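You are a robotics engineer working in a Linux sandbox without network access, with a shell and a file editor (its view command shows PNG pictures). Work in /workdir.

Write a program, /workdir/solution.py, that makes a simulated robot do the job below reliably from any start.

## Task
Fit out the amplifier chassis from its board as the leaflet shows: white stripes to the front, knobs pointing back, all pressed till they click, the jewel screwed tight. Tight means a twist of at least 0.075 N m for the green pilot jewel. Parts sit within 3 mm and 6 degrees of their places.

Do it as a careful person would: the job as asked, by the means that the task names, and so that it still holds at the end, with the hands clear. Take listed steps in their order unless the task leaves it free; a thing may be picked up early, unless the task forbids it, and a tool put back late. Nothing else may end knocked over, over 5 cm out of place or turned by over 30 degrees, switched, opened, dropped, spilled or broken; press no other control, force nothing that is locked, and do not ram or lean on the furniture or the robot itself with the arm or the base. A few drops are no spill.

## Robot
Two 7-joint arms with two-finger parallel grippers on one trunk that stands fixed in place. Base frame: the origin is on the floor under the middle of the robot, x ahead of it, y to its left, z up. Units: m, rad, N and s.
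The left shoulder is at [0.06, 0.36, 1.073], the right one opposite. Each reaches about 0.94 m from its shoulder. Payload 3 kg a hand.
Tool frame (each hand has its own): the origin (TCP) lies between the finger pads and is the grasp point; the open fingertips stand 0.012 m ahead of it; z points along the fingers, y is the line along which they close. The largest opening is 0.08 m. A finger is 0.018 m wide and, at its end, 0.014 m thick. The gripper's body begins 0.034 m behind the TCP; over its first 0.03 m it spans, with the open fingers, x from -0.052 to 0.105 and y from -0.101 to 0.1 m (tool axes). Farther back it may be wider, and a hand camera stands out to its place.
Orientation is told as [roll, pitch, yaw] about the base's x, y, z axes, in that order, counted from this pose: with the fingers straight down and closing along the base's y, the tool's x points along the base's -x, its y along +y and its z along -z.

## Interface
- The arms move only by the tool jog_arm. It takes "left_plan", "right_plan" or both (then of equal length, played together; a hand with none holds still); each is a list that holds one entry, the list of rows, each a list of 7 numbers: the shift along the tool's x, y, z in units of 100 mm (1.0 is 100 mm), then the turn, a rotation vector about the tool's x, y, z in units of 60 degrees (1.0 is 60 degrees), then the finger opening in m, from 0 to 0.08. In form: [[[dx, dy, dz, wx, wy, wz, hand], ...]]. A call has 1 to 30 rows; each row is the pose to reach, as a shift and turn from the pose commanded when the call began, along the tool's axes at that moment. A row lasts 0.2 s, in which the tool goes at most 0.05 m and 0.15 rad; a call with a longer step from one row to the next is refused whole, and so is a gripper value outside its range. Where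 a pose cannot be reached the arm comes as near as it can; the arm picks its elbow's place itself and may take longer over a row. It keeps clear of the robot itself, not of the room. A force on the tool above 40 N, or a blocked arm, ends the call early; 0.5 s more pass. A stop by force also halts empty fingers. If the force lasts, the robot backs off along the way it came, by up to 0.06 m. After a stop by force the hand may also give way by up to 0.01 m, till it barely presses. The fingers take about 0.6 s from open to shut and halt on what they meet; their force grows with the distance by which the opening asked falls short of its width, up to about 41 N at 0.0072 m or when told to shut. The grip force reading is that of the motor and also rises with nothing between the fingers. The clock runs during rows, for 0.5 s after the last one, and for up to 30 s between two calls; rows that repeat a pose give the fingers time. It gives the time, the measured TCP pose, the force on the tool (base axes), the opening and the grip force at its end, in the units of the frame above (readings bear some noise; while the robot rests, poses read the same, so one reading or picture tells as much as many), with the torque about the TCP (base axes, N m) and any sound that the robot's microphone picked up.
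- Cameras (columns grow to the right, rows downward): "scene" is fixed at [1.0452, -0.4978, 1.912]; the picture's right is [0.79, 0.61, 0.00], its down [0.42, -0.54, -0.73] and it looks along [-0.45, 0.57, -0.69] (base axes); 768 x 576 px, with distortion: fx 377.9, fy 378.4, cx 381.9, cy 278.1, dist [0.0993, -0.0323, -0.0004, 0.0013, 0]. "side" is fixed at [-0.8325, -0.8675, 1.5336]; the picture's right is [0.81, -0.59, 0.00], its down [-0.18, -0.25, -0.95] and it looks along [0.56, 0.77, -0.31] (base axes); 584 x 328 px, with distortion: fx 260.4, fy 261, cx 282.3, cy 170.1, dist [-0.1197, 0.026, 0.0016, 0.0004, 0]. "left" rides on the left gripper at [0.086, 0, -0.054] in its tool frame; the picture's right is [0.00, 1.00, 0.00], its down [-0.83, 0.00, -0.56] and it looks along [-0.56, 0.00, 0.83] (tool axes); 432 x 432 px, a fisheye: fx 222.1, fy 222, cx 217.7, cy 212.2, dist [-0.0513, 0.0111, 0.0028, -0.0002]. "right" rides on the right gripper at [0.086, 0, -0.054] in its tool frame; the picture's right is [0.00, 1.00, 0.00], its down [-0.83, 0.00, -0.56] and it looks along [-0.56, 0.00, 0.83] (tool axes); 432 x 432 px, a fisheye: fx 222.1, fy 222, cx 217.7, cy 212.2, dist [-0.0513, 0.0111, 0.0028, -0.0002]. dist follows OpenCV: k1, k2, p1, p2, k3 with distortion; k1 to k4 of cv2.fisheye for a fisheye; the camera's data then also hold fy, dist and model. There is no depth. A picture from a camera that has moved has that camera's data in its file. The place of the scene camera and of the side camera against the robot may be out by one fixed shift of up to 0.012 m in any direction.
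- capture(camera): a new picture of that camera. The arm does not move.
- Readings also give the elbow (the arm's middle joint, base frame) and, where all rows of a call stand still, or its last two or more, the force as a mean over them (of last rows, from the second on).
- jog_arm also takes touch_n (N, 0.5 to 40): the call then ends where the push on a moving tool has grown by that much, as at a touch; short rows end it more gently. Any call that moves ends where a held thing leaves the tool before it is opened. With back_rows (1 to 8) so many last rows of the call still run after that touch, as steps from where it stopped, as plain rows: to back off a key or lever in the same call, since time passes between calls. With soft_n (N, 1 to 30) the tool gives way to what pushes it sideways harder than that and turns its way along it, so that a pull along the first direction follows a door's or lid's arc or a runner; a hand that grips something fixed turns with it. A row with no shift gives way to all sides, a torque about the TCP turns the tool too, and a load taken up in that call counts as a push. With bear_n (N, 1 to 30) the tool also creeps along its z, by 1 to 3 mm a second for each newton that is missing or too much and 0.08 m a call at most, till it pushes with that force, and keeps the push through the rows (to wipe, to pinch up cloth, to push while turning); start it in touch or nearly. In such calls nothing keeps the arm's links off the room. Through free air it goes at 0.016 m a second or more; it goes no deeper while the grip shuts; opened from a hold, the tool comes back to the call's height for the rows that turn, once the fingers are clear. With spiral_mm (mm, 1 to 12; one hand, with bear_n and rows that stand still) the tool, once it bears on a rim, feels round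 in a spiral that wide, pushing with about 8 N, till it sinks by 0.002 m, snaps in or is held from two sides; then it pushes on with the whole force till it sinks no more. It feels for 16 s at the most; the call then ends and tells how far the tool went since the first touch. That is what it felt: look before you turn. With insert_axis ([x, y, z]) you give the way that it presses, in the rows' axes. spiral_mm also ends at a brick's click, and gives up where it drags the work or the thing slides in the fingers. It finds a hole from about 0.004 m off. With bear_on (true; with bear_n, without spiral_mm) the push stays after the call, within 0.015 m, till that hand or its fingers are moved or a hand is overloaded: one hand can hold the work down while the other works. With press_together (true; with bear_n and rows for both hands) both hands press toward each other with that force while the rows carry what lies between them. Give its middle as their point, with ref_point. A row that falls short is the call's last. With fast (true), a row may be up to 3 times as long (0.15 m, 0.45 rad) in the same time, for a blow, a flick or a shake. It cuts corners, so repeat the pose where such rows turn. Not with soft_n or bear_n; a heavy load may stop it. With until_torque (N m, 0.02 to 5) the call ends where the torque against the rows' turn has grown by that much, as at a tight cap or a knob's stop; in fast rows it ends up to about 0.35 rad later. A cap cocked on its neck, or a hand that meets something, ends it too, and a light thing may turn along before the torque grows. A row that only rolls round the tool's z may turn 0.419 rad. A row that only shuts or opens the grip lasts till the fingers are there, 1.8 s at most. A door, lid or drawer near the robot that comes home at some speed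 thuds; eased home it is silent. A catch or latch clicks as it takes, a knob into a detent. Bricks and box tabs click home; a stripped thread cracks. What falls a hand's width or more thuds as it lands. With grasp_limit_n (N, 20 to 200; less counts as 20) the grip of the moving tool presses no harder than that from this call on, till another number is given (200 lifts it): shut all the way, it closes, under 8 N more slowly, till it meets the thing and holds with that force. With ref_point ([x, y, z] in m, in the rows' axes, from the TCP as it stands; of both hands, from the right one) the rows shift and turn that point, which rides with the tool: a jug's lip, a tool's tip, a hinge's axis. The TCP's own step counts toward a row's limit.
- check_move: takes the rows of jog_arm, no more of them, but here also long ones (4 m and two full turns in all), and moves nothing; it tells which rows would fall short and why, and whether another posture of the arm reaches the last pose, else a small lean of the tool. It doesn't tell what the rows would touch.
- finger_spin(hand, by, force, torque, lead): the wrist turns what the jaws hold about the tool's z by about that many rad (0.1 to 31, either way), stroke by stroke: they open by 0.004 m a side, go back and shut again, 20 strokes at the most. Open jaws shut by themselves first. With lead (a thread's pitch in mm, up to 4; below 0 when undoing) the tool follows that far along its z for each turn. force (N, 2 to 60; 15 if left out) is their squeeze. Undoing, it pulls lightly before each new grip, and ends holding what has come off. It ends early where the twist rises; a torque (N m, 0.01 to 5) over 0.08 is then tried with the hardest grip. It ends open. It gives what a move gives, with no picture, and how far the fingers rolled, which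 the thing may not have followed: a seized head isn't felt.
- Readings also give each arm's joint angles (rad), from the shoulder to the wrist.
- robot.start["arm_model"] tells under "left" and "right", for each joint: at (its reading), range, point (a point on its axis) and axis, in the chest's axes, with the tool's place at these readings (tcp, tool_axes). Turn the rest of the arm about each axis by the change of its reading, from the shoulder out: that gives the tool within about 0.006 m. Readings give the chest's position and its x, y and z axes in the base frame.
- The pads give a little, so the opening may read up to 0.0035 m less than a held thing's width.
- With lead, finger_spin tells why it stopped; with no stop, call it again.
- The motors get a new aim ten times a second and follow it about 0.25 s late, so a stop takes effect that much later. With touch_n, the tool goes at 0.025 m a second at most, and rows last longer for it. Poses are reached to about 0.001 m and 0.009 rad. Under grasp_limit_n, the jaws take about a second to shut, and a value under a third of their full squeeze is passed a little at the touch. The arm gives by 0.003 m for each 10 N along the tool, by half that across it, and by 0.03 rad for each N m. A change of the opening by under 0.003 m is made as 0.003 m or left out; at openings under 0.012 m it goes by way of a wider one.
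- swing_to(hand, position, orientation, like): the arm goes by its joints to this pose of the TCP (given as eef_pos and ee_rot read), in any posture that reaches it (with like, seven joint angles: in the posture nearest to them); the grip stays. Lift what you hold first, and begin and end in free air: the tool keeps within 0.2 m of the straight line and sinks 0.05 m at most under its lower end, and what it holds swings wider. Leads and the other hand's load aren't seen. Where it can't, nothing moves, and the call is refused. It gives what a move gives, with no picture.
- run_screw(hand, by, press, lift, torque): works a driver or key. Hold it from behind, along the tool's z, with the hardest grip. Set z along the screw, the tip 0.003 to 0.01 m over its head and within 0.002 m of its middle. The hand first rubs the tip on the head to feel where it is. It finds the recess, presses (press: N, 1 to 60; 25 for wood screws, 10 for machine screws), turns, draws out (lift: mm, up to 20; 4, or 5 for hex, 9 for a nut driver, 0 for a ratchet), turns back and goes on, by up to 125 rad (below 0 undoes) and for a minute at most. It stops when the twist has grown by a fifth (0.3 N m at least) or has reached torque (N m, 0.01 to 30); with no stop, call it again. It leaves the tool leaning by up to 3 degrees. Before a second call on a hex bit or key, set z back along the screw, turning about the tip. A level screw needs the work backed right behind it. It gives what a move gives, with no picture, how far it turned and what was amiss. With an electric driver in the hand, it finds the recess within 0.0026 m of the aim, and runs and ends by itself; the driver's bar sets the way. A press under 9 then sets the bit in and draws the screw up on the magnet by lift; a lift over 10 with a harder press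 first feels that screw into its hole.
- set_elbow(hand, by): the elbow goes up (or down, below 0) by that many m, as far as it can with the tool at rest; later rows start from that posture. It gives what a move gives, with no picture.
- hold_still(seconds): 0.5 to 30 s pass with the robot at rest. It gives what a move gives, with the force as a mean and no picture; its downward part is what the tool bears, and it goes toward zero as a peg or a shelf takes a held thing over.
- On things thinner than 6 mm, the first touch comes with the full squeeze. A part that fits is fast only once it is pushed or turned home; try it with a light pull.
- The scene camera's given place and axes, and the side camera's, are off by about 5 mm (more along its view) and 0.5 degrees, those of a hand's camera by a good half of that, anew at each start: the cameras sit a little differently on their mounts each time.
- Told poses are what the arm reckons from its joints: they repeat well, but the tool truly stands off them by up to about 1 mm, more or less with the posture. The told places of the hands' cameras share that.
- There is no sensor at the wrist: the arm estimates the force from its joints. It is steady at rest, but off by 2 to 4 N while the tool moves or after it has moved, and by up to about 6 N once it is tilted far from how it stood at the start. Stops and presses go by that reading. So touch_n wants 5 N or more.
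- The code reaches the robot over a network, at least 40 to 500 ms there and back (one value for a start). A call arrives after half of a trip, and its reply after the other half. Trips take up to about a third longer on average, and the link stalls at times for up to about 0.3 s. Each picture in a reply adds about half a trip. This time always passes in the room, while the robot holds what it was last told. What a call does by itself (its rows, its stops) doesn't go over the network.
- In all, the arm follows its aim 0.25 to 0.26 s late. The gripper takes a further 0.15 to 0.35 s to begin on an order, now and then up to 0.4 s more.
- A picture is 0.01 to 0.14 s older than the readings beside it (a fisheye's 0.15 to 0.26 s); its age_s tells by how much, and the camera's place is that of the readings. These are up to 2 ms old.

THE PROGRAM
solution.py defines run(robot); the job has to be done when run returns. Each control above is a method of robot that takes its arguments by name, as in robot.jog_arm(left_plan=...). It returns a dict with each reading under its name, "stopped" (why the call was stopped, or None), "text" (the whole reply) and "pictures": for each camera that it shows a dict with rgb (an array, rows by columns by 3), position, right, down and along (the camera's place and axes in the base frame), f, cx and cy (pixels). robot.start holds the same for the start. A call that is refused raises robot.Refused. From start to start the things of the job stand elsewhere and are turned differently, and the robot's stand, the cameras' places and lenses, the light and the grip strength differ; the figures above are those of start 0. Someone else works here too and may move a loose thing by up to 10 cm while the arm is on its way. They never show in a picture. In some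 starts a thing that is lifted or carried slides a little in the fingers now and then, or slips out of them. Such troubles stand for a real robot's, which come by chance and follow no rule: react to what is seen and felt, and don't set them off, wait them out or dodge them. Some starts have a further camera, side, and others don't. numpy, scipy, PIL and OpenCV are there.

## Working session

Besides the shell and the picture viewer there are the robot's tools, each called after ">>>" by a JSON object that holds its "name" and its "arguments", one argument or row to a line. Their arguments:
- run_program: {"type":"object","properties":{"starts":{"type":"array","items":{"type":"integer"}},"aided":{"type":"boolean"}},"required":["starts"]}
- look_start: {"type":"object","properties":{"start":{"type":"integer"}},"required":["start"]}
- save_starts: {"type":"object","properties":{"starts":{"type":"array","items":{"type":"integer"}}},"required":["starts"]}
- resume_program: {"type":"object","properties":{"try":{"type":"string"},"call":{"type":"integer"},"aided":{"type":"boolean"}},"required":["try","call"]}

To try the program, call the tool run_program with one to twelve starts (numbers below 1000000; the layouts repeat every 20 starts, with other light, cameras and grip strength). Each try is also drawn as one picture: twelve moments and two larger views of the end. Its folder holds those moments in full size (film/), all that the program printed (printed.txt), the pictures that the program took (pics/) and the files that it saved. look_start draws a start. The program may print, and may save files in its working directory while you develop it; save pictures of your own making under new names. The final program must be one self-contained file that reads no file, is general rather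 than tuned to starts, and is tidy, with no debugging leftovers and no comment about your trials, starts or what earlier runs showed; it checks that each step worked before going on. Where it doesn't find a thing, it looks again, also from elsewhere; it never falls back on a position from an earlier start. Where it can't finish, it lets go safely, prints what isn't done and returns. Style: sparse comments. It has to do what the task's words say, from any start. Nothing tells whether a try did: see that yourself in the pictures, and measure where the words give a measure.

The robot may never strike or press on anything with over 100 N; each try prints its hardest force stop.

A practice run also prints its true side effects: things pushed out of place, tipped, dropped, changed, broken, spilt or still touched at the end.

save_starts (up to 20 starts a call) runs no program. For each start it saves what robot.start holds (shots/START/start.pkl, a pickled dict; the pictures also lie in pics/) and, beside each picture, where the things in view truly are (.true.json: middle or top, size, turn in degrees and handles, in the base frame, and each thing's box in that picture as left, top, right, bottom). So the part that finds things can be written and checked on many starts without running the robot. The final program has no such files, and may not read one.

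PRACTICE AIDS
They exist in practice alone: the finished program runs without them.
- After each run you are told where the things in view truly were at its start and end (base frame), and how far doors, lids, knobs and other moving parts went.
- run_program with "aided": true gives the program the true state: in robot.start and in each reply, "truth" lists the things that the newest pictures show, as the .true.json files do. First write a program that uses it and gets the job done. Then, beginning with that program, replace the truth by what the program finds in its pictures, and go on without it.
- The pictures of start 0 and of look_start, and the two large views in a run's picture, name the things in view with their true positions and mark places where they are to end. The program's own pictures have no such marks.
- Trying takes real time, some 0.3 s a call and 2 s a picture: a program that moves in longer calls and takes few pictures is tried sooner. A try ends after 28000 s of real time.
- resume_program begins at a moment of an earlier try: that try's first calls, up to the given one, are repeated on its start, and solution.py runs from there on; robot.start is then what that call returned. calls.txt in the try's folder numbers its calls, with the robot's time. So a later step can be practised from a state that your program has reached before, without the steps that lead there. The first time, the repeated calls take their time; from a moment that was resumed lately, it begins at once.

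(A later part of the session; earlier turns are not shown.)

```bash
cd /workdir/dev; cat p6_job.py
```

```text
# ---------------------------------------------------------------- choosing grips

NOTCH = rad(5)
YAWS, TILTS = np.arange(-36, 36) * NOTCH, np.arange(-2, 7) * NOTCH
SUMS = (np.arange(72)[:, None] + np.arange(72)) % 72
EASY, ROOMY = 0.005, 0.003
LEGIBLE, CLEAR = 0.06, 0.2        # weights of a mark's readings


@dataclass
class Leg:
    """One carry of an upright part, to a rest or, where that is None, to its place."""
    arm: Arm
    tilt: float
    take: float
    put: float
    turn: float
    rest: np.ndarray = None


def ease(arms, relief, kind, seat, skew=0.0):
    """How well a hand fits round an upright part at that seat, by arm, tilt and yaw; 0 where it does not."""
    poses = lattice(*(seat + kind.grip * UP)[:, None], TILTS, YAWS + skew, [0.0])[0, 0, 0, :, :, 0][..., [0, 1, 2, 4, 3, 5]]
    reached = np.array([arm.reaches(poses) for arm in arms])
    wanted, room = reached.any(0) & (np.abs(YAWS) < rad(121)), np.zeros(poses.shape[:2])
    room[wanted] = relief.room(poses[wanted], kind.opening)
    return reached * (room > 0) * (room + 0.004 - 0.0008 * np.abs(YAWS) - 0.002 * np.abs(TILTS)[:, None] - 0.2 * TILTS[:, None] ** 6)


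def grips(here, there):
    """Ease of a carry by arm, tilt, the notches that it turns the part, and the yaw of the grip."""
    return np.minimum(here[:, :, None], there[:, :, SUMS])


def next_leg(arms, scene, part, goal, turn, direct):
    """The first of up to three carries that bring the part, now at that turn, to its place the right way round."""
    kind, relief = part.kind, scene.relief(part)
    notches = round((turn - scene.chassis.yaw) / NOTCH) % 72
    skew = wrap(turn - notches * NOTCH)
    start, end = ease(arms, relief, kind, part.seat, skew), ease(arms, relief, kind, goal, scene.chassis.yaw)
    if kind is JEWEL:
        end[:, TILTS != 0] = 0
    arrived = (np.arange(72) == 0) | (not kind.keyed)

    def onward(here, there, worth):
        return np.minimum(grips(here, there).max((0, 1, 3)), worth[SUMS]).max(1)

    def best(options):
        worth, rest, there, later = max(((onward(start, there, later)[notches], rest, there, later)
                                         for rest, there, later in options), key=lambda option: option[0])
        table = (grips(start, there) + 0.01 * (start[:, :, None] + there[:, :, SUMS])) * (later[SUMS[notches]] > worth - 1e-6)[:, None]
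        side, tilt, swing, yaw = np.unravel_index(table.argmax(), table.shape)
        return worth, Leg(arms[side], TILTS[tilt], YAWS[yaw] + skew, YAWS[SUMS[swing, yaw]] + scene.chassis.yaw,
                          SUMS[notches, swing] * NOTCH + scene.chassis.yaw, rest)

    worth, leg = best([(None, end, arrived * 1.0)]) if direct else (0, None)
    if worth < EASY and len(rests := scene.rests(part)):
        tables = [ease(arms, relief, kind, rest, scene.chassis.yaw) for rest in rests]
        after = [onward(table, end, arrived * 1.0) for table in tables]
        longer = [np.max([onward(table, *then) for then in zip(tables, after)], 0) for table in tables]
        for later in (after, longer):
            relay = best(zip(rests, tables, later))
            if worth < EASY and relay[0] > worth + 0.001:
                worth, leg = relay
    return leg if worth > 0 else None


def fallen_grips(arm, part, near_rest):
    """Poses that close the hand across a part that lies or leans, and how good a hold each is for righting it."""
    kind, across = part.kind, ring(part.axis, YAWS[::2])
    across = across[np.abs(across[:, 2]) < 0.55]
    heights = [kind.height / 2] if kind.squat else np.arange(kind.grip + 0.004, 0, -0.004)
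    k, tilt, height, back = lattice(np.arange(len(across)), rad(np.arange(-50, 51, 10)), heights,
                                    np.arange(0, 0.0105 if kind.radius > 0.012 else 0.0065, 0.003)).reshape(-1, 4).T
    x, y, z = across[k.astype(int)].T
    poses = backed(np.c_[part.seat + np.outer(height, part.axis), arm.wound(np.arctan2(-x, y)), tilt, np.arcsin(z)], back[:, None])
    upright = np.arctan2(*-(part.axis @ tool_axes(poses))[:, ::2].T)
    if kind.squat:
        flaw = 0.01 * np.abs(upright - upright.clip(rad(-45), rad(20))) + (not near_rest)
    else:
        askew = np.abs(np.abs(upright) - np.pi / 2)
        high = near_rest & (height > 0.027 + 0.012 * askew)
        low = (height < kind.grip - 0.024 - 0.012 * askew) & (upright > 0) & (not near_rest)
        from_top = near_rest & (height > kind.grip - 0.001) & (np.abs(upright - rad(10)) < rad(21))
        flaw = np.where(from_top, 0, np.where((high | low) & (askew < rad(25)), 0.003, 0.02)
                        + 0.006 * askew + 0.08 * np.abs(height - kind.height / 2))
    fit = (flaw < 1) & arm.reaches(poses)
    return poses[fit], -(flaw + 0.5 * back + 0.005 * np.abs(z) + 0.0005 * np.abs(poses[:, 3]) + 0.003 * tilt ** 2)[fit]


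def touches(arm, part):
    """Poses that set the shut fingertips on top of a part, and how good each is for dragging it."""
    kind = part.kind
    yaw, tilt, aside, along = lattice(arm.wound(YAWS[::2]), rad([0, 15, 25, 35, 45, -25, -35, -45]), [-0.01, 0, 0.01],
                                      [0] if kind.squat else np.array([-0.3, 0, 0.25]) * kind.height).reshape(-1, 4).T
    tops = part.middle + np.outer(along, part.axis) + (kind.radius if part.lies else kind.height / 2) * UP
    poses = np.c_[tops, yaw, tilt, 0 * yaw]
    x, y, z = np.moveaxis(tool_axes(poses), -1, 0)
    poses[:, :3] -= 0.009 * np.sign(tilt)[:, None] * x + aside[:, None] * y + 0.012 * z
    flaw = 0.4 * np.abs(aside) + 0.1 * np.abs(along) + 0.003 * np.abs(tilt) + 0.005 * (tilt != 0) * np.abs(y @ part.axis) + 0.001 * np.abs(yaw)
    fit = arm.reaches(poses)
    return poses[fit], -flaw[fit]


def second_grip(giver, held_at, heights, tilts):
    """A pose in which the other hand can grip the part that the giver holds; None if the hands would touch."""
    seat, axis = giver.load.at(held_at)
    lean = np.arctan2(giver.sign * axis[1], axis[2])
    poses = np.array([pose_at(seat + height * axis, giver.sign * np.pi / 2, min(tilt - lean, rad(100)))
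                      for height in heights for tilt in tilts])
    gaps = KDTree(placed(held_at, hand(giver.width))).query(placed(poses, hand(giver.width)))[0].min(1)
    return poses[np.minimum(gaps, 0.009).argmax()] if gaps.max() > 0.005 else None


# ---------------------------------------------------------------- the job

class Job:
    def __init__(self, robot):
        self.arms = [Arm(robot, 'left'), Arm(robot, 'right')]
        self.scene = None
        self.stops = self.redone = 0

    def other(self, arm):
        return self.arms[arm is self.arms[0]]

    # ---- getting about

    def go(self, arm, goal):
        relief, origin = self.scene.relief(), arm.pose
        for _ in range(2):
            if arm.move(*relief.route(arm, shifted(goal, relief.rise(goal, PALM) * UP), arm.shape())):
                return arm.settle()
            if arm.reply['stopped'] and 'out of reach' not in arm.reply['text']:
                self.stops += 1
                break
        self.scene.balks.append(goal)
        arm.move(*relief.route(arm, origin, arm.shape()), step=0.015)
        raise (Setback if self.stops < 4 else Trouble)(f'the {arm.side} arm was stopped on its way')

    def park(self, arm):
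        rest = pose_at((0.55, 0.3 * arm.sign, self.scene.chassis.origin[2] + 0.18))
        if np.linalg.norm(arm.pose - rest) > 0.01:
            self.go(arm, rest)

    def stand_clear(self):
        for arm in self.arms:
            self.park(arm)
        return True

    def travel(self, arm, goal):
        self.park(self.other(arm))
        self.go(arm, goal)

    def look_round(self, point, arm=None, yaws=(60, 0, -60)):
        """Views of a point of the chassis frame from several sides."""
        point = self.scene.chassis.at(point, 0.105)
        arm = arm or min(self.arms, key=lambda a: apart(a.shoulder, point))
        arm.opening = 0.08
        offsets = np.insert(lattice(np.arange(-0.12, 0.03, 0.02), np.arange(-0.12, 0.13, 0.02), [0.0], rad([0, 10, 20]), [0.0]).reshape(-1, 5), 3, 0, 1)
        relief, views = self.scene.relief(), []
        for yaw in sorted(rad(yaws), reverse=arm.pose[3] > 0):
            poses = pose_at(point, self.scene.chassis.yaw + yaw) + offsets
            rise = relief.rise(poses, arm.shape())
            poses[:, 2] += rise
            cost = np.linalg.norm(offsets[:, :2], axis=1) + 2 * rise + 0.06 * offsets[:, 4] + (arm.reach(poses) < 0.012)
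            self.travel(arm, poses[cost.argmin()])
            views.append(arm.look())
        return views

    def face(self, part):
        return self.look_round(self.scene.chassis.local(part.seat) - [0.02, 0, 0], yaws=(45, 0, -45))

    # ---- finding things

    def find_chassis(self):
        for x in (0.62, 0.7, 0.52):
            for arm in self.arms:
                arm.move(pose_at((x, 0.2 * arm.sign, 1.18)), rest=2)
            views = [arm.look() for arm in self.arms]
            match, chassis = spot_chassis(views)
            if match > 0.5:
                self.scene = Scene(chassis)
                self.place_leaflet(views)
                return
        raise Trouble('the chassis was not found')

    def place_leaflet(self, views):
        contrast, leaflet = spot_leaflet(views, self.scene.chassis)
        if contrast > 0.35:
            self.scene.leaflet = leaflet

    def calibrate(self, views, level=None):
        for slack in (0.02, 0.006, 0.003)[level is not None:]:
            seen = [s for view in views for s in sightings(view, self.scene.chassis, socket_marks(), slack)]
            if len(seen) < 2 * len(views):
                raise Setback('too few sockets showed')
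            self.scene.chassis, misses = adjust(self.scene.chassis, seen, [arm.camera.mount for arm in self.arms], level)
        if np.median(misses) > 1:
            raise Setback('the sockets did not fit the chassis')

    def feel_deck(self, arm):
        arm.opening = 0.0
        self.travel(arm, pose_at(self.scene.chassis.at((PILOT[0], -0.01), 0.03), self.scene.chassis.yaw))
        if arm.shift(-0.032 * UP, step=0.003, rest=0, touch_n=6):
            raise Setback('the deck was not felt')
        level = arm.measured()[2] - 0.012
        arm.shift(0.03 * UP)
        return level

    def survey(self):
        self.find_chassis()
        views = [v for arm in self.arms[::-1] for v in self.look_round((0, 0.09 * arm.sign), arm)]
        self.calibrate(views)
        self.calibrate(views, self.feel_deck(self.arms[0]))
        scene = self.scene
        balance(views, scene.chassis)
        scene.marks = socket_marks() + printed_marks(views, scene.chassis)
        self.place_leaflet(views)
        for sign in (1, -1):
            views += self.look_round((0, 0.27 * sign))
            scene.search(views[-3:], (BOARD[0][0], 0.275 * sign), (BOARD[1][0], 0.085))
        scene.cups = [np.r_[scene.chassis.local(part.seat)[:2], BOARD_LEVEL + (part.kind.cup or PEG)]
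                      for part in scene.parts if part.known and not part.kind.squat]
        self.seek(lambda: not all(part.known for part in scene.parts))
        scene.bare = scene.masked(views)
        return True

    def seek(self, wanted):
        """While something is wanted, looks where parts were last seen, then all over the board, then at doubtful finds."""
        if not wanted():
            return
        scene, doubtful = self.scene, []
        self.stand_clear()
        last = [scene.chassis.local(part.seat)[:2] for part in scene.strayed()]
        grid = lattice([0.04, -0.08], [0.33, 0.11, -0.11, -0.33]).reshape(-1, 2)
        for centre in last + sorted(grid, key=lambda centre: min((apart(centre, spot) for spot in last), default=0)):
            if wanted():
                views = self.look_round(centre)
                scene.check(views)
                doubtful += scene.search(views, centre, (0.12, 0.12))
        for _, centre in sorted(doubtful, key=lambda find: -find[0])[:4]:
            if wanted():
                scene.search(self.look_round(centre), centre, (0.02, 0.02), LIKELY)
        for part in scene.strayed():
            part.seat = None

    # ---- handling

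    def take(self, arm, part, pose, lead):
        """Goes in along lead, grips the part and lifts it a little."""
        kind, start, before = part.kind, arm.pose, shifted(pose, -lead)
        part.known = False
        if not arm.move(before, step=0.005, rest=0, touch_n=9):
            before = start
        else:
            arm.move(pose, step=0.005, touch_n=7)
        load = Load.held_at(arm.pose, part, part.seat, part.axis)
        if np.linalg.norm((arm.pose - pose)[:3]) > (0.009 if part.lies else 0.003) or load.offset > 0.0095:
            self.scene.balks.append(pose)
            arm.move(before, start, step=0.015)
            raise Setback(f'the hand met something on its way to the {kind.name}')
        arm.jaws(0.0)
        arm.load, arm.source = load if arm.holds(kind) else None, None
        lifted = shifted(arm.pose, (kind.pins + 0.012) * UP)
        if not (arm.load and any(arm.move(lifted, step=0.006) for _ in range(2))):
            arm.load = None
            arm.jaws(kind.opening)
            arm.move(before, start, step=0.015)
            raise Setback(f'the {kind.name} did not come with the hand')

    def pick(self, part, leg):
        """Takes an upright part after a close look at it; gives the yaw at which to put it."""
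        arm, kind, scene = leg.arm, part.kind, self.scene
        arm.opening = kind.opening
        self.travel(arm, pose_at(part.seat + (kind.height + 0.035) * UP, leg.take, leg.tilt))
        view = arm.look()
        scene.follow(view)
        scene.check([view])
        score, seat, _ = refine(kind, scene.masked([view], part), part.seat, UP, 0.0025 * np.eye(3)[:2], colour_weight=1)
        part.known &= score > GONE and apart(seat, part.seat) < 0.0035
        if scene.strayed():
            raise Setback(f'things round the {kind.name} have moved')
        part.seat = (part.seat + seat) / 2
        scene.read_mark(part, [view])
        turn, weight = part.mark()
        self.take(arm, part, pose_at(part.seat + kind.grip * UP, leg.take, leg.tilt), -(kind.height - kind.grip + 0.02) * UP)
        arm.source = part.seat, leg.take
        return leg.put + (wrap(leg.turn - turn - leg.put + leg.take) if weight > LEGIBLE else 0)

    def inspect(self, arm):
        """Sees how the part sits in the hand."""
        view = arm.look()
        arm.load = in_hand(view, arm.measured(), arm.load)
        return view

    def bring(self, arm, seat, yaw, headroom, lean=0.0):
        """Holds the part over a seat of the chassis frame; gives the pose that has it there."""
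        self.travel(arm, arm.load.pose_for(self.scene.chassis.world(seat) + (headroom + 0.014) * UP, yaw, lean))
        self.scene.follow(arm.look() if lean else self.inspect(arm))
        home = arm.load.pose_for(self.scene.chassis.world(seat), yaw, lean)
        arm.move(shifted(home, max(headroom, arm.pose[2] - home[2], self.scene.relief().rise(home, PALM)) * UP), step=0.01)
< truncated lines 304-377 >
...ured()[:3] + self.scene.chassis.world(seat) + JEWEL.grip * UP) / 2
        arm.load = None
        arm.jaws(JEWEL.opening)

        def stroke(turns, angle, force, torque):
            # The hand's body clears the transformer only within a quarter turn from here.
            arm.move(pose_at(start - min(turns, THREAD_TURNS) * THREAD_PITCH * UP, self.scene.chassis.yaw + rad(52)))
            return arm.spin(angle, force, torque)

        for turns in np.arange(0, THREAD_TURNS + 1.5, 0.25):
            if stroke(turns, np.pi / 2, 15, 0.1) and turns >= THREAD_TURNS - 1:
                break
        tight = any([stroke(turns, 0.5, 25, 0.13) for _ in range(2)]) or stroke(turns, 0.5, 25, 0.09)
        self.release(arm, JEWEL)
        if not tight:
            raise Setback('the jewel did not come tight')

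    # ---- parts that have fallen or are hemmed in

    def near_rest(self, arm, part):
        relief = self.scene.relief(part)
        return any(ease([arm], relief, part.kind, rest).any() for rest in self.scene.rests(part))

    def best_grip(self, part, relief, near_rests, least):
        """(arm, pose) of a grip with at least that room, or None."""
        options = []
        for arm, near_rest in zip(self.arms, near_rests):
            poses, worth = fallen_grips(arm, part, near_rest)
            room = np.minimum(*(relief.room(backed(poses, by), part.kind.opening) for by in (0, 0.025)))
            options += [(worth[k] + min(room[k], 0.009), arm, poses[k]) for k in np.flatnonzero(room >= least)]
        return max(options, key=lambda option: option[0])[1:] if options else None

    def lift(self, part, least):
        """Takes the part as it lies; the first approach is for a close look."""
        kind, scene = part.kind, self.scene
        grip = self.best_grip(part, scene.relief(part), [self.near_rest(arm, part) for arm in self.arms], least)
        if not grip:
            return False
        arm, pose = grip
        arm.opening = kind.opening
        self.travel(arm, backed(pose, 0.05))
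        if part.lies and len(part.views) < 4:
            views = part.views + [arm.look()]
            score, seat, axis = locate(kind, scene.masked(views, part), part.seat, part.axis)
            part.put(seat, axis, views)
            part.known = score > GONE
        else:
            self.take(arm, part, pose, 0.035 * tool_axes(pose)[:, 2])
        return True

    def way_out(self, part, relief):
        """The shortest slide on its own level to where the part can be gripped, or None."""
        near_rests = [self.near_rest(arm, part) for arm in self.arms]
        body = outline(part.kind, part.seat, part.axis, -0.004)
        snug, level = min(relief.gaps(body, 0).min(), 0) - 0.001, relief.gaps(part.middle, 0)
        bearings = np.arctan2(*part.axis[1::-1]) + np.add.outer(rad([0, 8, -8, 16, -16]), [0, np.pi]).ravel()
        ways = ring(UP, bearings if part.lies else YAWS[::9])
        for length in np.arange(0.015, 0.14, 0.015):
            ways = [way for way in ways if relief.gaps(body + length * way, 0).min() > snug
                    and abs(relief.gaps(part.middle + (length + 0.008) * way, 0) - level) < 0.004]
            for way in ways:
                if self.best_grip(replace(part, seat=part.seat + length * way), relief, near_rests, ROOMY):
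                    return length * way
        return None

    def drag(self, part):
        """Slides the part toward more room under the shut fingertips."""
        relief = self.scene.relief(part)
        way = self.way_out(part, relief) if part.drags < 6 and (part.lies or part.kind.squat) else None
        if way is None:
            return False
        options = []
        for arm, length in product(self.arms, (0.02, min(1.25 * np.linalg.norm(way), 0.04))):
            poses, worth = touches(arm, part)
            room = np.min([relief.room(shifted(poses, by), 0.0) for by in np.outer([0, length / 2, length], unit(way))], 0)
            options += [(worth[k] + min(room[k], 0.006) + 0.2 * length, arm, poses[k], length)
                        for k in np.flatnonzero(room * arm.reaches(shifted(poses, length * unit(way))))]
        if not options:
            return False
        _, arm, pose, length = max(options, key=lambda option: option[0])
        arm.opening = 0.0
        self.travel(arm, shifted(pose, 0.02 * UP))
        part.known, part.drags = False, part.drags + 1
        arm.lower(shifted(pose, -0.006 * UP))
        if abs(arm.pose[2] - pose[2]) < 0.005:
            arm.shift(length * unit(way), step=0.004, bear_n=4, insert_axis=arm.down())
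        else:
            self.scene.balks.append(pose)
        arm.shift(0.03 * UP)
        return True

    def make_room(self, stuck):
        """Moves the standing part aside that is most in the way of a grip, or else of a drag."""
        scene = self.scene
        standing = [part for part in scene.parts if part.known and part.upright and not part.fitted and part is not stuck]

        def hands(options, opening):
            poses = np.vstack([poses for poses, _ in options])
            return placed(poses[scene.relief(stuck, *standing).room(poses, opening) > 0], hand(opening)[::3])

        points = hands([fallen_grips(arm, stuck, self.near_rest(arm, stuck)) for arm in self.arms], stuck.kind.opening)
        if not len(points):
            points = hands([touches(arm, stuck) for arm in self.arms], 0.0)

        def clashes(part, seat):
            there = [(seat if other is part else other.seat, other.kind) for other in standing]
            return sum((within(points, at, kind.radius + 0.004) & (points[..., 2] < at[2] + kind.height + 0.004)).sum(1)
                       for at, kind in there).min()

        moves = [(clashes(part, rest), part, rest) for part in standing if len(points) and apart(part.seat, stuck.middle) < 0.16
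                 for rest in scene.rests(part)]
        for count, part, rest in sorted(moves, key=lambda move: move[0]):
            relief = scene.relief(part)
            table = grips(*(ease(self.arms, relief, part.kind, seat) for seat in (part.seat, rest)))
            table = table * (np.abs(wrap(part.mark()[0] + np.arange(72) * NOTCH)) < 1.2)[:, None] if part.kind.keyed else table
            if table.any() and count < clashes(None, None):
                side, tilt, swing, yaw = np.unravel_index(table.argmax(), table.shape)
                self.carry(part, Leg(self.arms[side], TILTS[tilt], YAWS[yaw], YAWS[SUMS[swing, yaw]],
                                     part.mark()[0] + swing * NOTCH, rest))
                return True
        return False

    def hand_over(self, giver):
        """The other hand takes the part from above or, while this hand is in the way of that, by its foot."""
        taker, load = self.other(giver), giver.load
        part, kind, level = load.part, load.part.kind, np.sign(load.tilt) * np.pi / 2
        meeting = self.scene.chassis.at((-0.105, -0.05 * giver.sign), 0.14)
        held_at, aside = load.pose_for(meeting, -giver.sign * level, load.tilt - level), np.array([0, -0.17 * giver.sign, 0.03])
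        pose = second_grip(giver, held_at, kind.grip + np.array([0, 0.004]), rad([15, 25, 5])) if self.near_rest(taker, part) else None
        if pose is None and self.near_rest(giver, part):
            pose = second_grip(giver, held_at, np.linspace(max(kind.grip - 0.04, 0.003), 0.003, 10), [np.pi / 2])
        if pose is None or kind.squat or abs(load.tilt - level) > rad(27):
            return False
        self.travel(giver, held_at)
        pose = shifted(pose, (giver.pose - held_at)[:3])
        before = backed(pose, 0.06)
        taker.opening = kind.opening + 0.008
        self.go(taker, shifted(before, aside))
        if not (taker.move(before) and taker.move(pose, step=0.005, touch_n=8)):
            taker.move(before, shifted(before, aside))
            raise Setback('the hands could not meet')
        taker.settle()
        taker.jaws(0.0)
        if taker.holds(kind):
            taker.load, giver.load = Load.held_at(pose, part, *giver.load.at(giver.pose)), None
            taker.source = None
        free = taker if giver.load else giver
        free.jaws(kind.opening + 0.008)
        free.move(backed(free.pose, 0.05), backed(free.pose, 0.05) + [0, 0.15 * free.sign, 0.03, 0, 0, 0])
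        if giver.load:
            raise Setback('the second hand missed the part')
        return True

    def stow(self, arm, lying=False):
        """Stands or lays the part on a rest. A squat one may be let go leaning, and tips over from there."""
        load, kind, relief = arm.load, arm.load.part.kind, self.scene.relief()
        leans = {load.tilt - np.clip(load.tilt, rad(low), rad(30)) for low in (-50, -40, -30)} if kind.squat else [0.0]
        leans = [np.sign(load.tilt) * np.pi / 2] if lying else leans
        options = list(product(self.scene.rests(load.part, lying), arm.wound(YAWS), leans))
        poses = np.array([load.pose_for(*option) for option in options]).reshape(-1, 6)
        room = relief.room(poses, kind.opening) * arm.reaches(poses) * (np.abs(poses[:, 4]) < rad(55))
        if lying:
            room *= relief.gaps(placed(poses, outline(kind, load.seat, load.axis)), 0.006).min(-1, initial=1) > -0.002
        if not room.any():
            return False
        worth = room - [0.001 * abs(yaw) + 0.02 * abs(lean) + 0.01 * apart(rest, arm.pose[:3]) + 0.02 * lying * abs(np.sin(yaw))
                        for rest, yaw, lean in options]
        rest, yaw, lean = options[np.where(room > 0, worth, -1).argmax()]
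        self.set_down(arm, rest, yaw, lean=lean)
        return True

    # ---- the order of things

    def plan(self, part, seat):
        """The part's next leg. A stripe that does not show is to the back; a knob without a pointer is upside down."""
        scene = self.scene
        if part.kind.keyed and part.mark()[1] < CLEAR:
            scene.read_mark(part, self.face(part))
        hidden = part.kind.keyed and part.mark()[1] < LEGIBLE
        if hidden and part.kind is KNOB:
            return part.put(part.seat + KNOB.height * UP, -UP)
        return next_leg(self.arms, scene, part, scene.chassis.world(seat), np.pi if hidden else part.mark()[0], not hidden)

    def carry(self, part, leg):
        self.set_down(leg.arm, leg.rest, self.pick(part, leg), (leg.turn, min(part.mark()[1], CLEAR) / 2))

    def fit(self, part, leg, seat):
        yaw = self.pick(part, leg)
        part.seat = self.scene.chassis.world(seat)
        (self.screw_on if part.kind is JEWEL else self.press_in)(leg.arm, seat, yaw)
        part.put(self.scene.chassis.world(seat) - (part.kind is JEWEL) * THREAD_TURNS * THREAD_PITCH * UP)
        self.confirm(leg.arm, part)
        part.fitted, self.scene.balks, self.redone = True, [], 0
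        return True

    def confirm(self, arm, part):
        """Sees that the part is in its place and the right way round."""
        scene = self.scene

        def shows(views):
            scene.read_mark(part, views)
            score, seat, _ = refine(part.kind, views, part.seat, UP, 0.001 * np.eye(3)[:2], rounds=4, count=60, colour_weight=1)
            return score > GONE and apart(seat, part.seat) < 0.004

        def straight(least):
            turn, weight = part.mark()
            return not part.kind.keyed or (weight > least and abs(wrap(turn - scene.chassis.yaw)) < rad(4.5))

        if shows([arm.look()]) and straight(1.5 * CLEAR):
            return
        part.readings = []
        part.known = shows(self.face(part))
        if not part.known:
            raise Setback(f'the {part.kind.name} does not show in its place')
        if not straight(LEGIBLE):
            self.redone += 1
            if self.redone <= 2:
                raise Setback(f'the {part.kind.name} sits askew')
            print(f'the {part.kind.name} may be turned off its mark')

    def advance(self, kind, seat):
        """Moves a part of that kind one leg on; True once it is in its place."""
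        scene = self.scene
        for arm in self.arms:
            if arm.twisted:
                self.stand_clear()
                arm.unwind()
        self.seek(lambda: scene.strayed() or not scene.loose(kind))
        parts, relays = scene.loose(kind), []
        parts = [part for part in parts if within(scene.chassis.local(part.middle), seat, 0.07)] or parts
        for part in parts:
            leg = part.upright and self.plan(part, seat)
            if leg and leg.rest is None:
                return self.fit(part, leg, seat)
            relays += [(part, leg)] * bool(leg)
        if relays:
            return self.carry(*relays[0])
        stuck = [part for part in parts if not part.upright] or parts
        remedies = partial(self.lift, least=ROOMY), self.drag, partial(self.lift, least=MARGINS[0]), self.make_room
        if not any(remedy(part) for remedy in remedies for part in stuck):
            raise Trouble(f'there is no way to move the {kind.name}' if parts else f'no {kind.name} was found')
        return False

    def empty_hands(self):
        for passes in range(3):
            for arm in [arm for arm in self.arms if arm.load]:
                if arm.source is not None:
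                    self.put_back(arm)
                elif not (self.stow(arm) or passes < 2 and self.hand_over(arm) or self.stow(arm, lying=True)):
                    raise Trouble(f'there is no room to put the {arm.load.part.kind.name} down')

    def let_go(self):
        """Lays whatever is still held on the front of the deck."""
        for arm in self.arms:
            if arm.load:
                above = pose_at(self.scene.chassis.at((PILOT[0] + 0.012, 0.03), 0.11), -arm.sign * np.pi / 2)
                self.travel(arm, above)
                arm.lower(shifted(above, -0.1 * UP))
                self.release(arm, arm.load.part.kind)

    def persist(self, action, *arguments):
        """Repeats the action until it gives something."""
        for _ in range(24):
            try:
                self.empty_hands()
                if action(*arguments):
                    return
            except Setback as setback:
                print(f'{setback}; trying again')
        raise Trouble('too many tries failed')

    def run(self):
        left = list(STEPS)
        try:
            self.persist(self.survey)
            while left:
                kind, place, height = left[0]
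                self.persist(self.advance, kind, np.array([*place, height]))
                print(f'fitted the {left.pop(0)[0].name}')
        except Trouble as trouble:
            print(f'{trouble}; not done:', ', '.join(kind.name for kind, _, _ in left))
        if self.scene:
            with suppress(Trouble):
                self.let_go()
            with suppress(Trouble):
                self.persist(self.stand_clear)


def run(robot):
    Job(robot).run()
```

```bash
cd /workdir/dev; sed -n 300,382p p6_job.py
```

```text
        self.travel(arm, arm.load.pose_for(self.scene.chassis.world(seat) + (headroom + 0.014) * UP, yaw, lean))
        self.scene.follow(arm.look() if lean else self.inspect(arm))
        home = arm.load.pose_for(self.scene.chassis.world(seat), yaw, lean)
        arm.move(shifted(home, max(headroom, arm.pose[2] - home[2], self.scene.relief().rise(home, PALM)) * UP), step=0.01)
        arm.settle()
        return home

    def release(self, arm, kind):
        arm.load = None
        arm.jaws(kind.opening)
        arm.shift((kind.height - kind.grip + 0.03) * UP)
        arm.settle()

    def set_down(self, arm, seat, yaw, mark=(0.0, 0.0), lean=0.0):
        part = arm.load.part
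        seat = self.scene.chassis.local(seat)
        home = self.bring(arm, seat, yaw, part.kind.pins + 0.01, lean)
        arm.lower(shifted(home, -0.012 * UP))
        if not (part.kind.squat or lean) and arm.measured()[2] > home[2] + 0.004:
            arm.feel_round(8, 4)
            if arm.measured()[2] > home[2] + 0.006:
                raise Setback(f'the {part.kind.name} did not come to stand')
        part.put(self.scene.chassis.world(seat) + (arm.measured() - home)[:3] * [1, 1, 0])
        part.readings, part.known = [mark], not lean
        self.release(arm, part.kind)

    def put_back(self, arm):
        source, arm.source = arm.source, None
        self.set_down(arm, *source)

    def press_in(self, arm, seat, yaw):
        kind = arm.load.part.kind
        self.bring(arm, seat, yaw, kind.travel + 0.006 + (0.045 if kind is SHIELD else 0))

        def gap():
            return (arm.load.at(arm.measured())[0] - self.scene.chassis.world(seat))[2]

        def check_entry():
            if not arm.clicked:
                self.inspect(arm)
                if gap() > kind.travel - 0.0025 + 0.0015 * (kind is not SHIELD) or arm.load.at(arm.pose)[1][2] < 0.99:
                    raise Setback(f'the {kind.name} did not enter its place')

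        arm.clicked = False
        arm.lower(shifted(arm.pose, -(gap() + 0.003) * UP))
        first = gap()
        if kind.travel - 0.003 < first < kind.travel + 0.004:
            arm.shift(-0.02 * UP, step=0.0015, rest=0, touch_n=14)
        if not arm.clicked and gap() > kind.travel - 0.0035 and (gap() > first - 0.0015 or gap() > kind.travel - 0.001):
            arm.feel_round(30 if first < kind.travel + 0.004 else 8, 4)
            check_entry()
        for force in (30, 40):
            if not arm.clicked:
                arm.shift(-0.04 * UP, step=0.0015, rest=0, touch_n=force)
                check_entry()
        self.release(arm, kind)
        if not arm.clicked:
            self.press_on_top(arm, kind, self.scene.chassis.world(seat), yaw)

    def press_on_top(self, arm, kind, seat, yaw):
        arm.jaws(0.0)
        tilt = arm.pose[4]
        top = backed(pose_at(seat + kind.height * UP, yaw, tilt), 0.012)
        arm.move(shifted(top, (kind.travel + 0.008) * UP))
        arm.move(shifted(top, -0.035 * UP), step=0.002, rest=0, touch_n=40)
        home = arm.measured()[2] < top[2] + 0.002 + 0.009 * abs(tilt)
        arm.shift(0.03 * UP)
        if not (arm.clicked or home):
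            raise Setback(f'the {kind.name} did not click home')

    def screw_on(self, arm, seat, yaw):
        home = self.bring(arm, seat, yaw, JEWEL.travel + 0.006)
        arm.clicked = False
        arm.lower(shifted(home, -0.003 * UP))
        entered = arm.measured()[2] < home[2] + 0.001 or arm.feel_round(8, 3)
        if not entered or arm.measured()[2] > home[2] + 0.003:
            raise Setback('the jewel did not go onto its thread')
        start = (arm.measured()[:3] + self.scene.chassis.world(seat) + JEWEL.grip * UP) / 2
        arm.load = None
        arm.jaws(JEWEL.opening)

        def stroke(turns, angle, force, torque):
            # The hand's body clears the transformer only within a quarter turn from here.
```

```bash
cd /workdir/dev; cat p1_model.py
```

```text
"""Fits out the valve amplifier chassis from its kit board, in the leaflet's order."""
import copy
from contextlib import suppress
from dataclasses import dataclass, field, replace
from functools import cache, cached_property, partial
from itertools import product

import cv2
import numpy as np
from scipy.optimize import least_squares
from scipy.spatial import KDTree
from scipy.spatial.transform import Rotation

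rad = np.radians
UP = np.array([0.0, 0.0, 1.0])


class Trouble(Exception):
    """A step cannot be finished."""


class Setback(Trouble):
    """A try failed, and another may work."""


# ---------------------------------------------------------------- the kit

@dataclass(frozen=True)
class Kind:
    """A kind of part. Heights count from its seat, the face that it stands on."""
    name: str
    radius: float
    height: float
    grip: float        # height of the TCP
    pins: float        # how far it reaches below its seat
    cup: float         # height of its cup on the board
    travel: float      # from the rim of its place to fully home
    keyed: bool

    @property
    def opening(self):
        return 2 * self.radius + 0.013

    @property
    def squat(self):
        return self.height < 2 * self.radius


JEWEL = Kind('jewel', 0.0105, 0.017, 0.015, 0.0, 0.0, 0.004, False)
KNOB = Kind('knob', 0.011, 0.018, 0.0165, 0.0, 0.0, 0.012, True)
POWER = Kind('power valve', 0.016, 0.088, 0.070, 0.013, 0.014, 0.0125, True)
RECTIFIER = Kind('rectifier', 0.016, 0.068, 0.050, 0.013, 0.014, 0.0125, True)
CAN = Kind('filter can', 0.017, 0.063, 0.050, 0.013, 0.014, 0.0125, True)
PREAMP = Kind('preamp valve', 0.0105, 0.045, 0.032, 0.008, 0.010, 0.007, False)
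SHIELD = Kind('shield', 0.014, 0.062, 0.052, 0.0, 0.0, 0.010, False)

# Chassis frame: origin mid deck, x to the back, y to the left. Rectangles are (middle, half size).
DECK = (0.09, 0.18)
CORNER_BLOCKS = ((0.0855, 0.1755), (0.0135, 0.0135))
BOARD = ((-0.01, 0.0), (0.115, 0.36))
BOARD_LEVEL, BENCH_LEVEL = -0.048, -0.063
STRIP = -0.049
PILOT = (-0.068, 0.11)
SHAFTS = [(-0.068, -0.05), (-0.068, -0.11)]
OCTALS = [(0.0505, 0.04), (0.0505, -0.03), (-0.018, 0.075), (-0.018, 0.145)]
NOVALS = [(-0.018, -0.025), (-0.018, -0.08), (-0.018, -0.135)]
OCTAL_TOP, NOVAL_TOP = 0.014, 0.012
TRANSFORMERS = [((0.052, 0.132), (0.027, 0.046), 0.070), ((0.054, -0.125), (0.024, 0.040), 0.056)]
LETTERING = ([((-0.069, y), (0.008, 0.013)) for y in (-0.002, 0.022, 0.046, 0.07, 0.142)]
             + [((-0.084, y), (0.005, 0.016)) for _, y in SHAFTS] + [((-0.042, y), (0.005, 0.019)) for _, y in NOVALS])
LEAFLET = (0.15, 0.42, 0.263)
PEG = 0.009
THREAD_PITCH, THREAD_TURNS = 0.001, 3

# The leaflet's steps: kind, place on the deck, height of the seat over the deck.
STEPS = ([(JEWEL, PILOT, 0.006)] + [(KNOB, p, 0.002) for p in SHAFTS]
         + [(POWER, p, OCTAL_TOP) for p in OCTALS[:2]]
         + [(RECTIFIER, OCTALS[2], OCTAL_TOP), (CAN, OCTALS[3], OCTAL_TOP)]
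         + [(PREAMP, p, NOVAL_TOP + 0.001) for p in NOVALS] + [(SHIELD, p, 0.002) for p in NOVALS])


@dataclass(eq=False)
class Part:
    kind: Kind
    seat: np.ndarray = None
    axis: np.ndarray = None
    known: bool = False
    fitted: bool = False
    drags: int = 0
    readings: list = field(default_factory=list)       # of its mark: (turn, weight)
    views: list = field(default_factory=list)          # that showed it as it lies now

    def put(self, seat, axis=UP, views=()):
        self.seat, self.axis, self.known, self.readings, self.views = seat, axis, True, [], list(views)

    @property
    def upright(self):
        return self.axis[2] > 0.99

    @property
    def lies(self):
        return abs(self.axis[2]) < 0.99

    @property
    def middle(self):
        return self.seat + self.axis * self.kind.height / 2

    def mark(self):
        """(turn, weight); at turn 0 a stripe is to the robot and a pointer away from it."""
        if not any(weight for _, weight in self.readings):
            return 0.0, 0.0
        turns, weights = np.array(self.readings).T
        agreeing = (np.abs(wrap(turns - turns[:, None])) < rad(10)) * weights
        weights = agreeing[agreeing.sum(1).argmax()]
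        return np.angle(weights @ np.exp(1j * turns)), weights.sum()


# ---------------------------------------------------------------- geometry

@dataclass
class Frame:
    origin: np.ndarray
    yaw: float

    def at(self, xy, z=0.0):
        return self.world(np.array([xy[0], xy[1], z]))

    def world(self, points):
        return self.origin + points @ yawed(self.yaw).T

    def local(self, points):
        return (points - self.origin) @ yawed(self.yaw)


def yawed(angle):
    c, s = np.cos(angle), np.sin(angle)
    return np.array([[c, -s, 0], [s, c, 0], [0, 0, 1.0]])


def wrap(angle):
    return (angle + np.pi) % (2 * np.pi) - np.pi


def unit(v):
    return v / (np.linalg.norm(v, axis=-1, keepdims=True) + 1e-12)


def apart(a, b):
    return np.linalg.norm((a - b)[..., :2], axis=-1)


def within(points, centre, radius):
    return apart(points[..., :2], np.array(centre[:2])) < radius


def inside(points, centre, half):
    return (np.abs(points[..., :2] - centre) < half).all(-1)


def lattice(*axes):
    return np.stack(np.meshgrid(*axes, indexing='ij'), -1)


def plan_grid(half_x, half_y, pitch):
    return lattice(*(np.arange(-round(h / pitch), round(h / pitch) + 1) * pitch for h in (half_x, half_y)), [0.0])[:, :, 0]


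def box_shell(x, y, z, pitch=0.008):
    grid = lattice(*(np.linspace(a, b, int(np.ceil(abs(b - a) / pitch)) + 1) for a, b in (x, y, z)))
    inner = np.zeros(grid.shape[:3], bool)
    inner[1:-1, 1:-1, 1:-1] = True
    return grid[~inner]


def ring(axis, angles):
    """Directions round the axis; on an upright one, 0 is to the back."""
    across = unit(np.cross(axis, [1.0, 1e-6, 0]))
    return np.outer(np.cos(angles), np.cross(across, axis)) + np.outer(np.sin(angles), across)


def outline(kind, seat, axis, extra=0.0):
    heights = np.linspace(-kind.pins - extra, kind.height + extra, 9)
    return (seat + heights[:, None, None] * axis + (kind.radius + extra) * ring(axis, rad(np.arange(0, 360, 30)))).reshape(-1, 3)


# ---------------------------------------------------------------- the hand
# A pose is [x, y, z, yaw, tilt, roll]. Tilt leans the fingers toward the yaw; roll lifts one end of the hand.

FINGERS_DOWN = np.diag([-1.0, 1.0, -1.0])
PALM = np.vstack([
    box_shell((-0.021, 0.021), (-0.102, 0.102), (-0.034, -0.05)),
    box_shell((-0.026, 0.026), (-0.102, 0.102), (-0.065, -0.13), 0.018),
    box_shell((-0.052, -0.028), (-0.017, 0.017), (-0.046, -0.087), 0.012),
    box_shell((0.074, 0.112), (-0.013, 0.013), (-0.048, -0.09), 0.013),
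    box_shell((0.03, 0.074), (-0.005, 0.005), (-0.07, -0.09), 0.015),
    box_shell((-0.045, 0.045), (-0.045, 0.045), (-0.11, -0.14), 0.03),
    box_shell((-0.055, 0.055), (-0.05, 0.05), (-0.16, -0.28), 0.03)])
FINGER = [box_shell((-0.009, 0.009), (0, 0.015), (0.012, 0.012), 0.004),
          box_shell((-0.009, 0.009), (0, 0.015), (0.006, -0.006), 0.006),
          box_shell((-0.0095, 0.0095), (0.003, 0.02), (-0.012, -0.012), 0.006),
          box_shell((-0.0105, 0.0105), (0.005, 0.027), (-0.018, -0.034), 0.008)]


def pose_at(position, yaw=0.0, tilt=0.0, roll=0.0):
    return np.array([*position, yaw, tilt, roll])


def shifted(pose, by):
    return pose + np.r_[by, 0, 0, 0]


def tool_axes(poses):
    angles = poses.reshape(-1, 6)[:, [4, 5, 3]] * [-1, 1, 1]
    return (Rotation.from_euler('yxz', angles).as_matrix() @ FINGERS_DOWN).reshape(*poses.shape[:-1], 3, 3)


def backed(poses, by):
    """The poses drawn back along the fingers."""
    return np.concatenate([poses[..., :3] - by * tool_axes(poses)[..., 2], poses[..., 3:]], -1)


def placed(poses, shape):
    return poses[..., None, :3] + shape @ np.swapaxes(tool_axes(poses), -1, -2)


def fingers(opening, boxes=FINGER):
    return [(box + [0, opening / 2, 0]) * [1, side, 1] for box in boxes for side in (1, -1)]


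def hand(opening):
    return np.vstack([PALM, *fingers(opening)])


def in_the_way(opening):
    """The pieces of the hand that its own camera sees."""
    finger = [box_shell((-0.010, 0.010), (-0.001, 0.016), (0.013, -0.008), 1),
              box_shell((-0.0115, 0.0115), (0.003, 0.029), (-0.008, -0.036), 1)]
    return fingers(opening, finger) + [box_shell(x, (y, y + 0.026), z, 0.02) for y in np.arange(-0.104, 0.1, 0.026)
                                       for x, z in (((-0.021, 0.023), (-0.033, -0.05)), ((0.02, 0.03), (-0.036, -0.13)))]


@dataclass
class Load:
    """A part in a hand, with its seat and axis in the tool's frame."""
    part: Part
    seat: np.ndarray
    axis: np.ndarray

    @classmethod
    def held_at(cls, pose, part, seat, axis):
        return cls(part, (seat - pose[:3]) @ tool_axes(pose), axis @ tool_axes(pose))

    @property
    def offset(self):
        return np.linalg.norm(np.cross(self.seat, self.axis))

    @property
    def tilt(self):
        """The hand's tilt that has the part upright."""
        return np.arctan2(-self.axis[0], -self.axis[2])

    def at(self, pose):
        return pose[:3] + tool_axes(pose) @ self.seat, tool_axes(pose) @ self.axis

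    def pose_for(self, seat, yaw, lean=0.0):
        """The hand's pose that has the part stand on that seat, or on its edge there if it is to lean."""
        kind, pose = self.part.kind, pose_at(seat, yaw, self.tilt - lean)
        middle = kind.height / 2 * abs(np.cos(lean)) + kind.radius * abs(np.sin(lean))
        return shifted(pose, middle * UP - tool_axes(pose) @ (self.seat + kind.height / 2 * self.axis))
```

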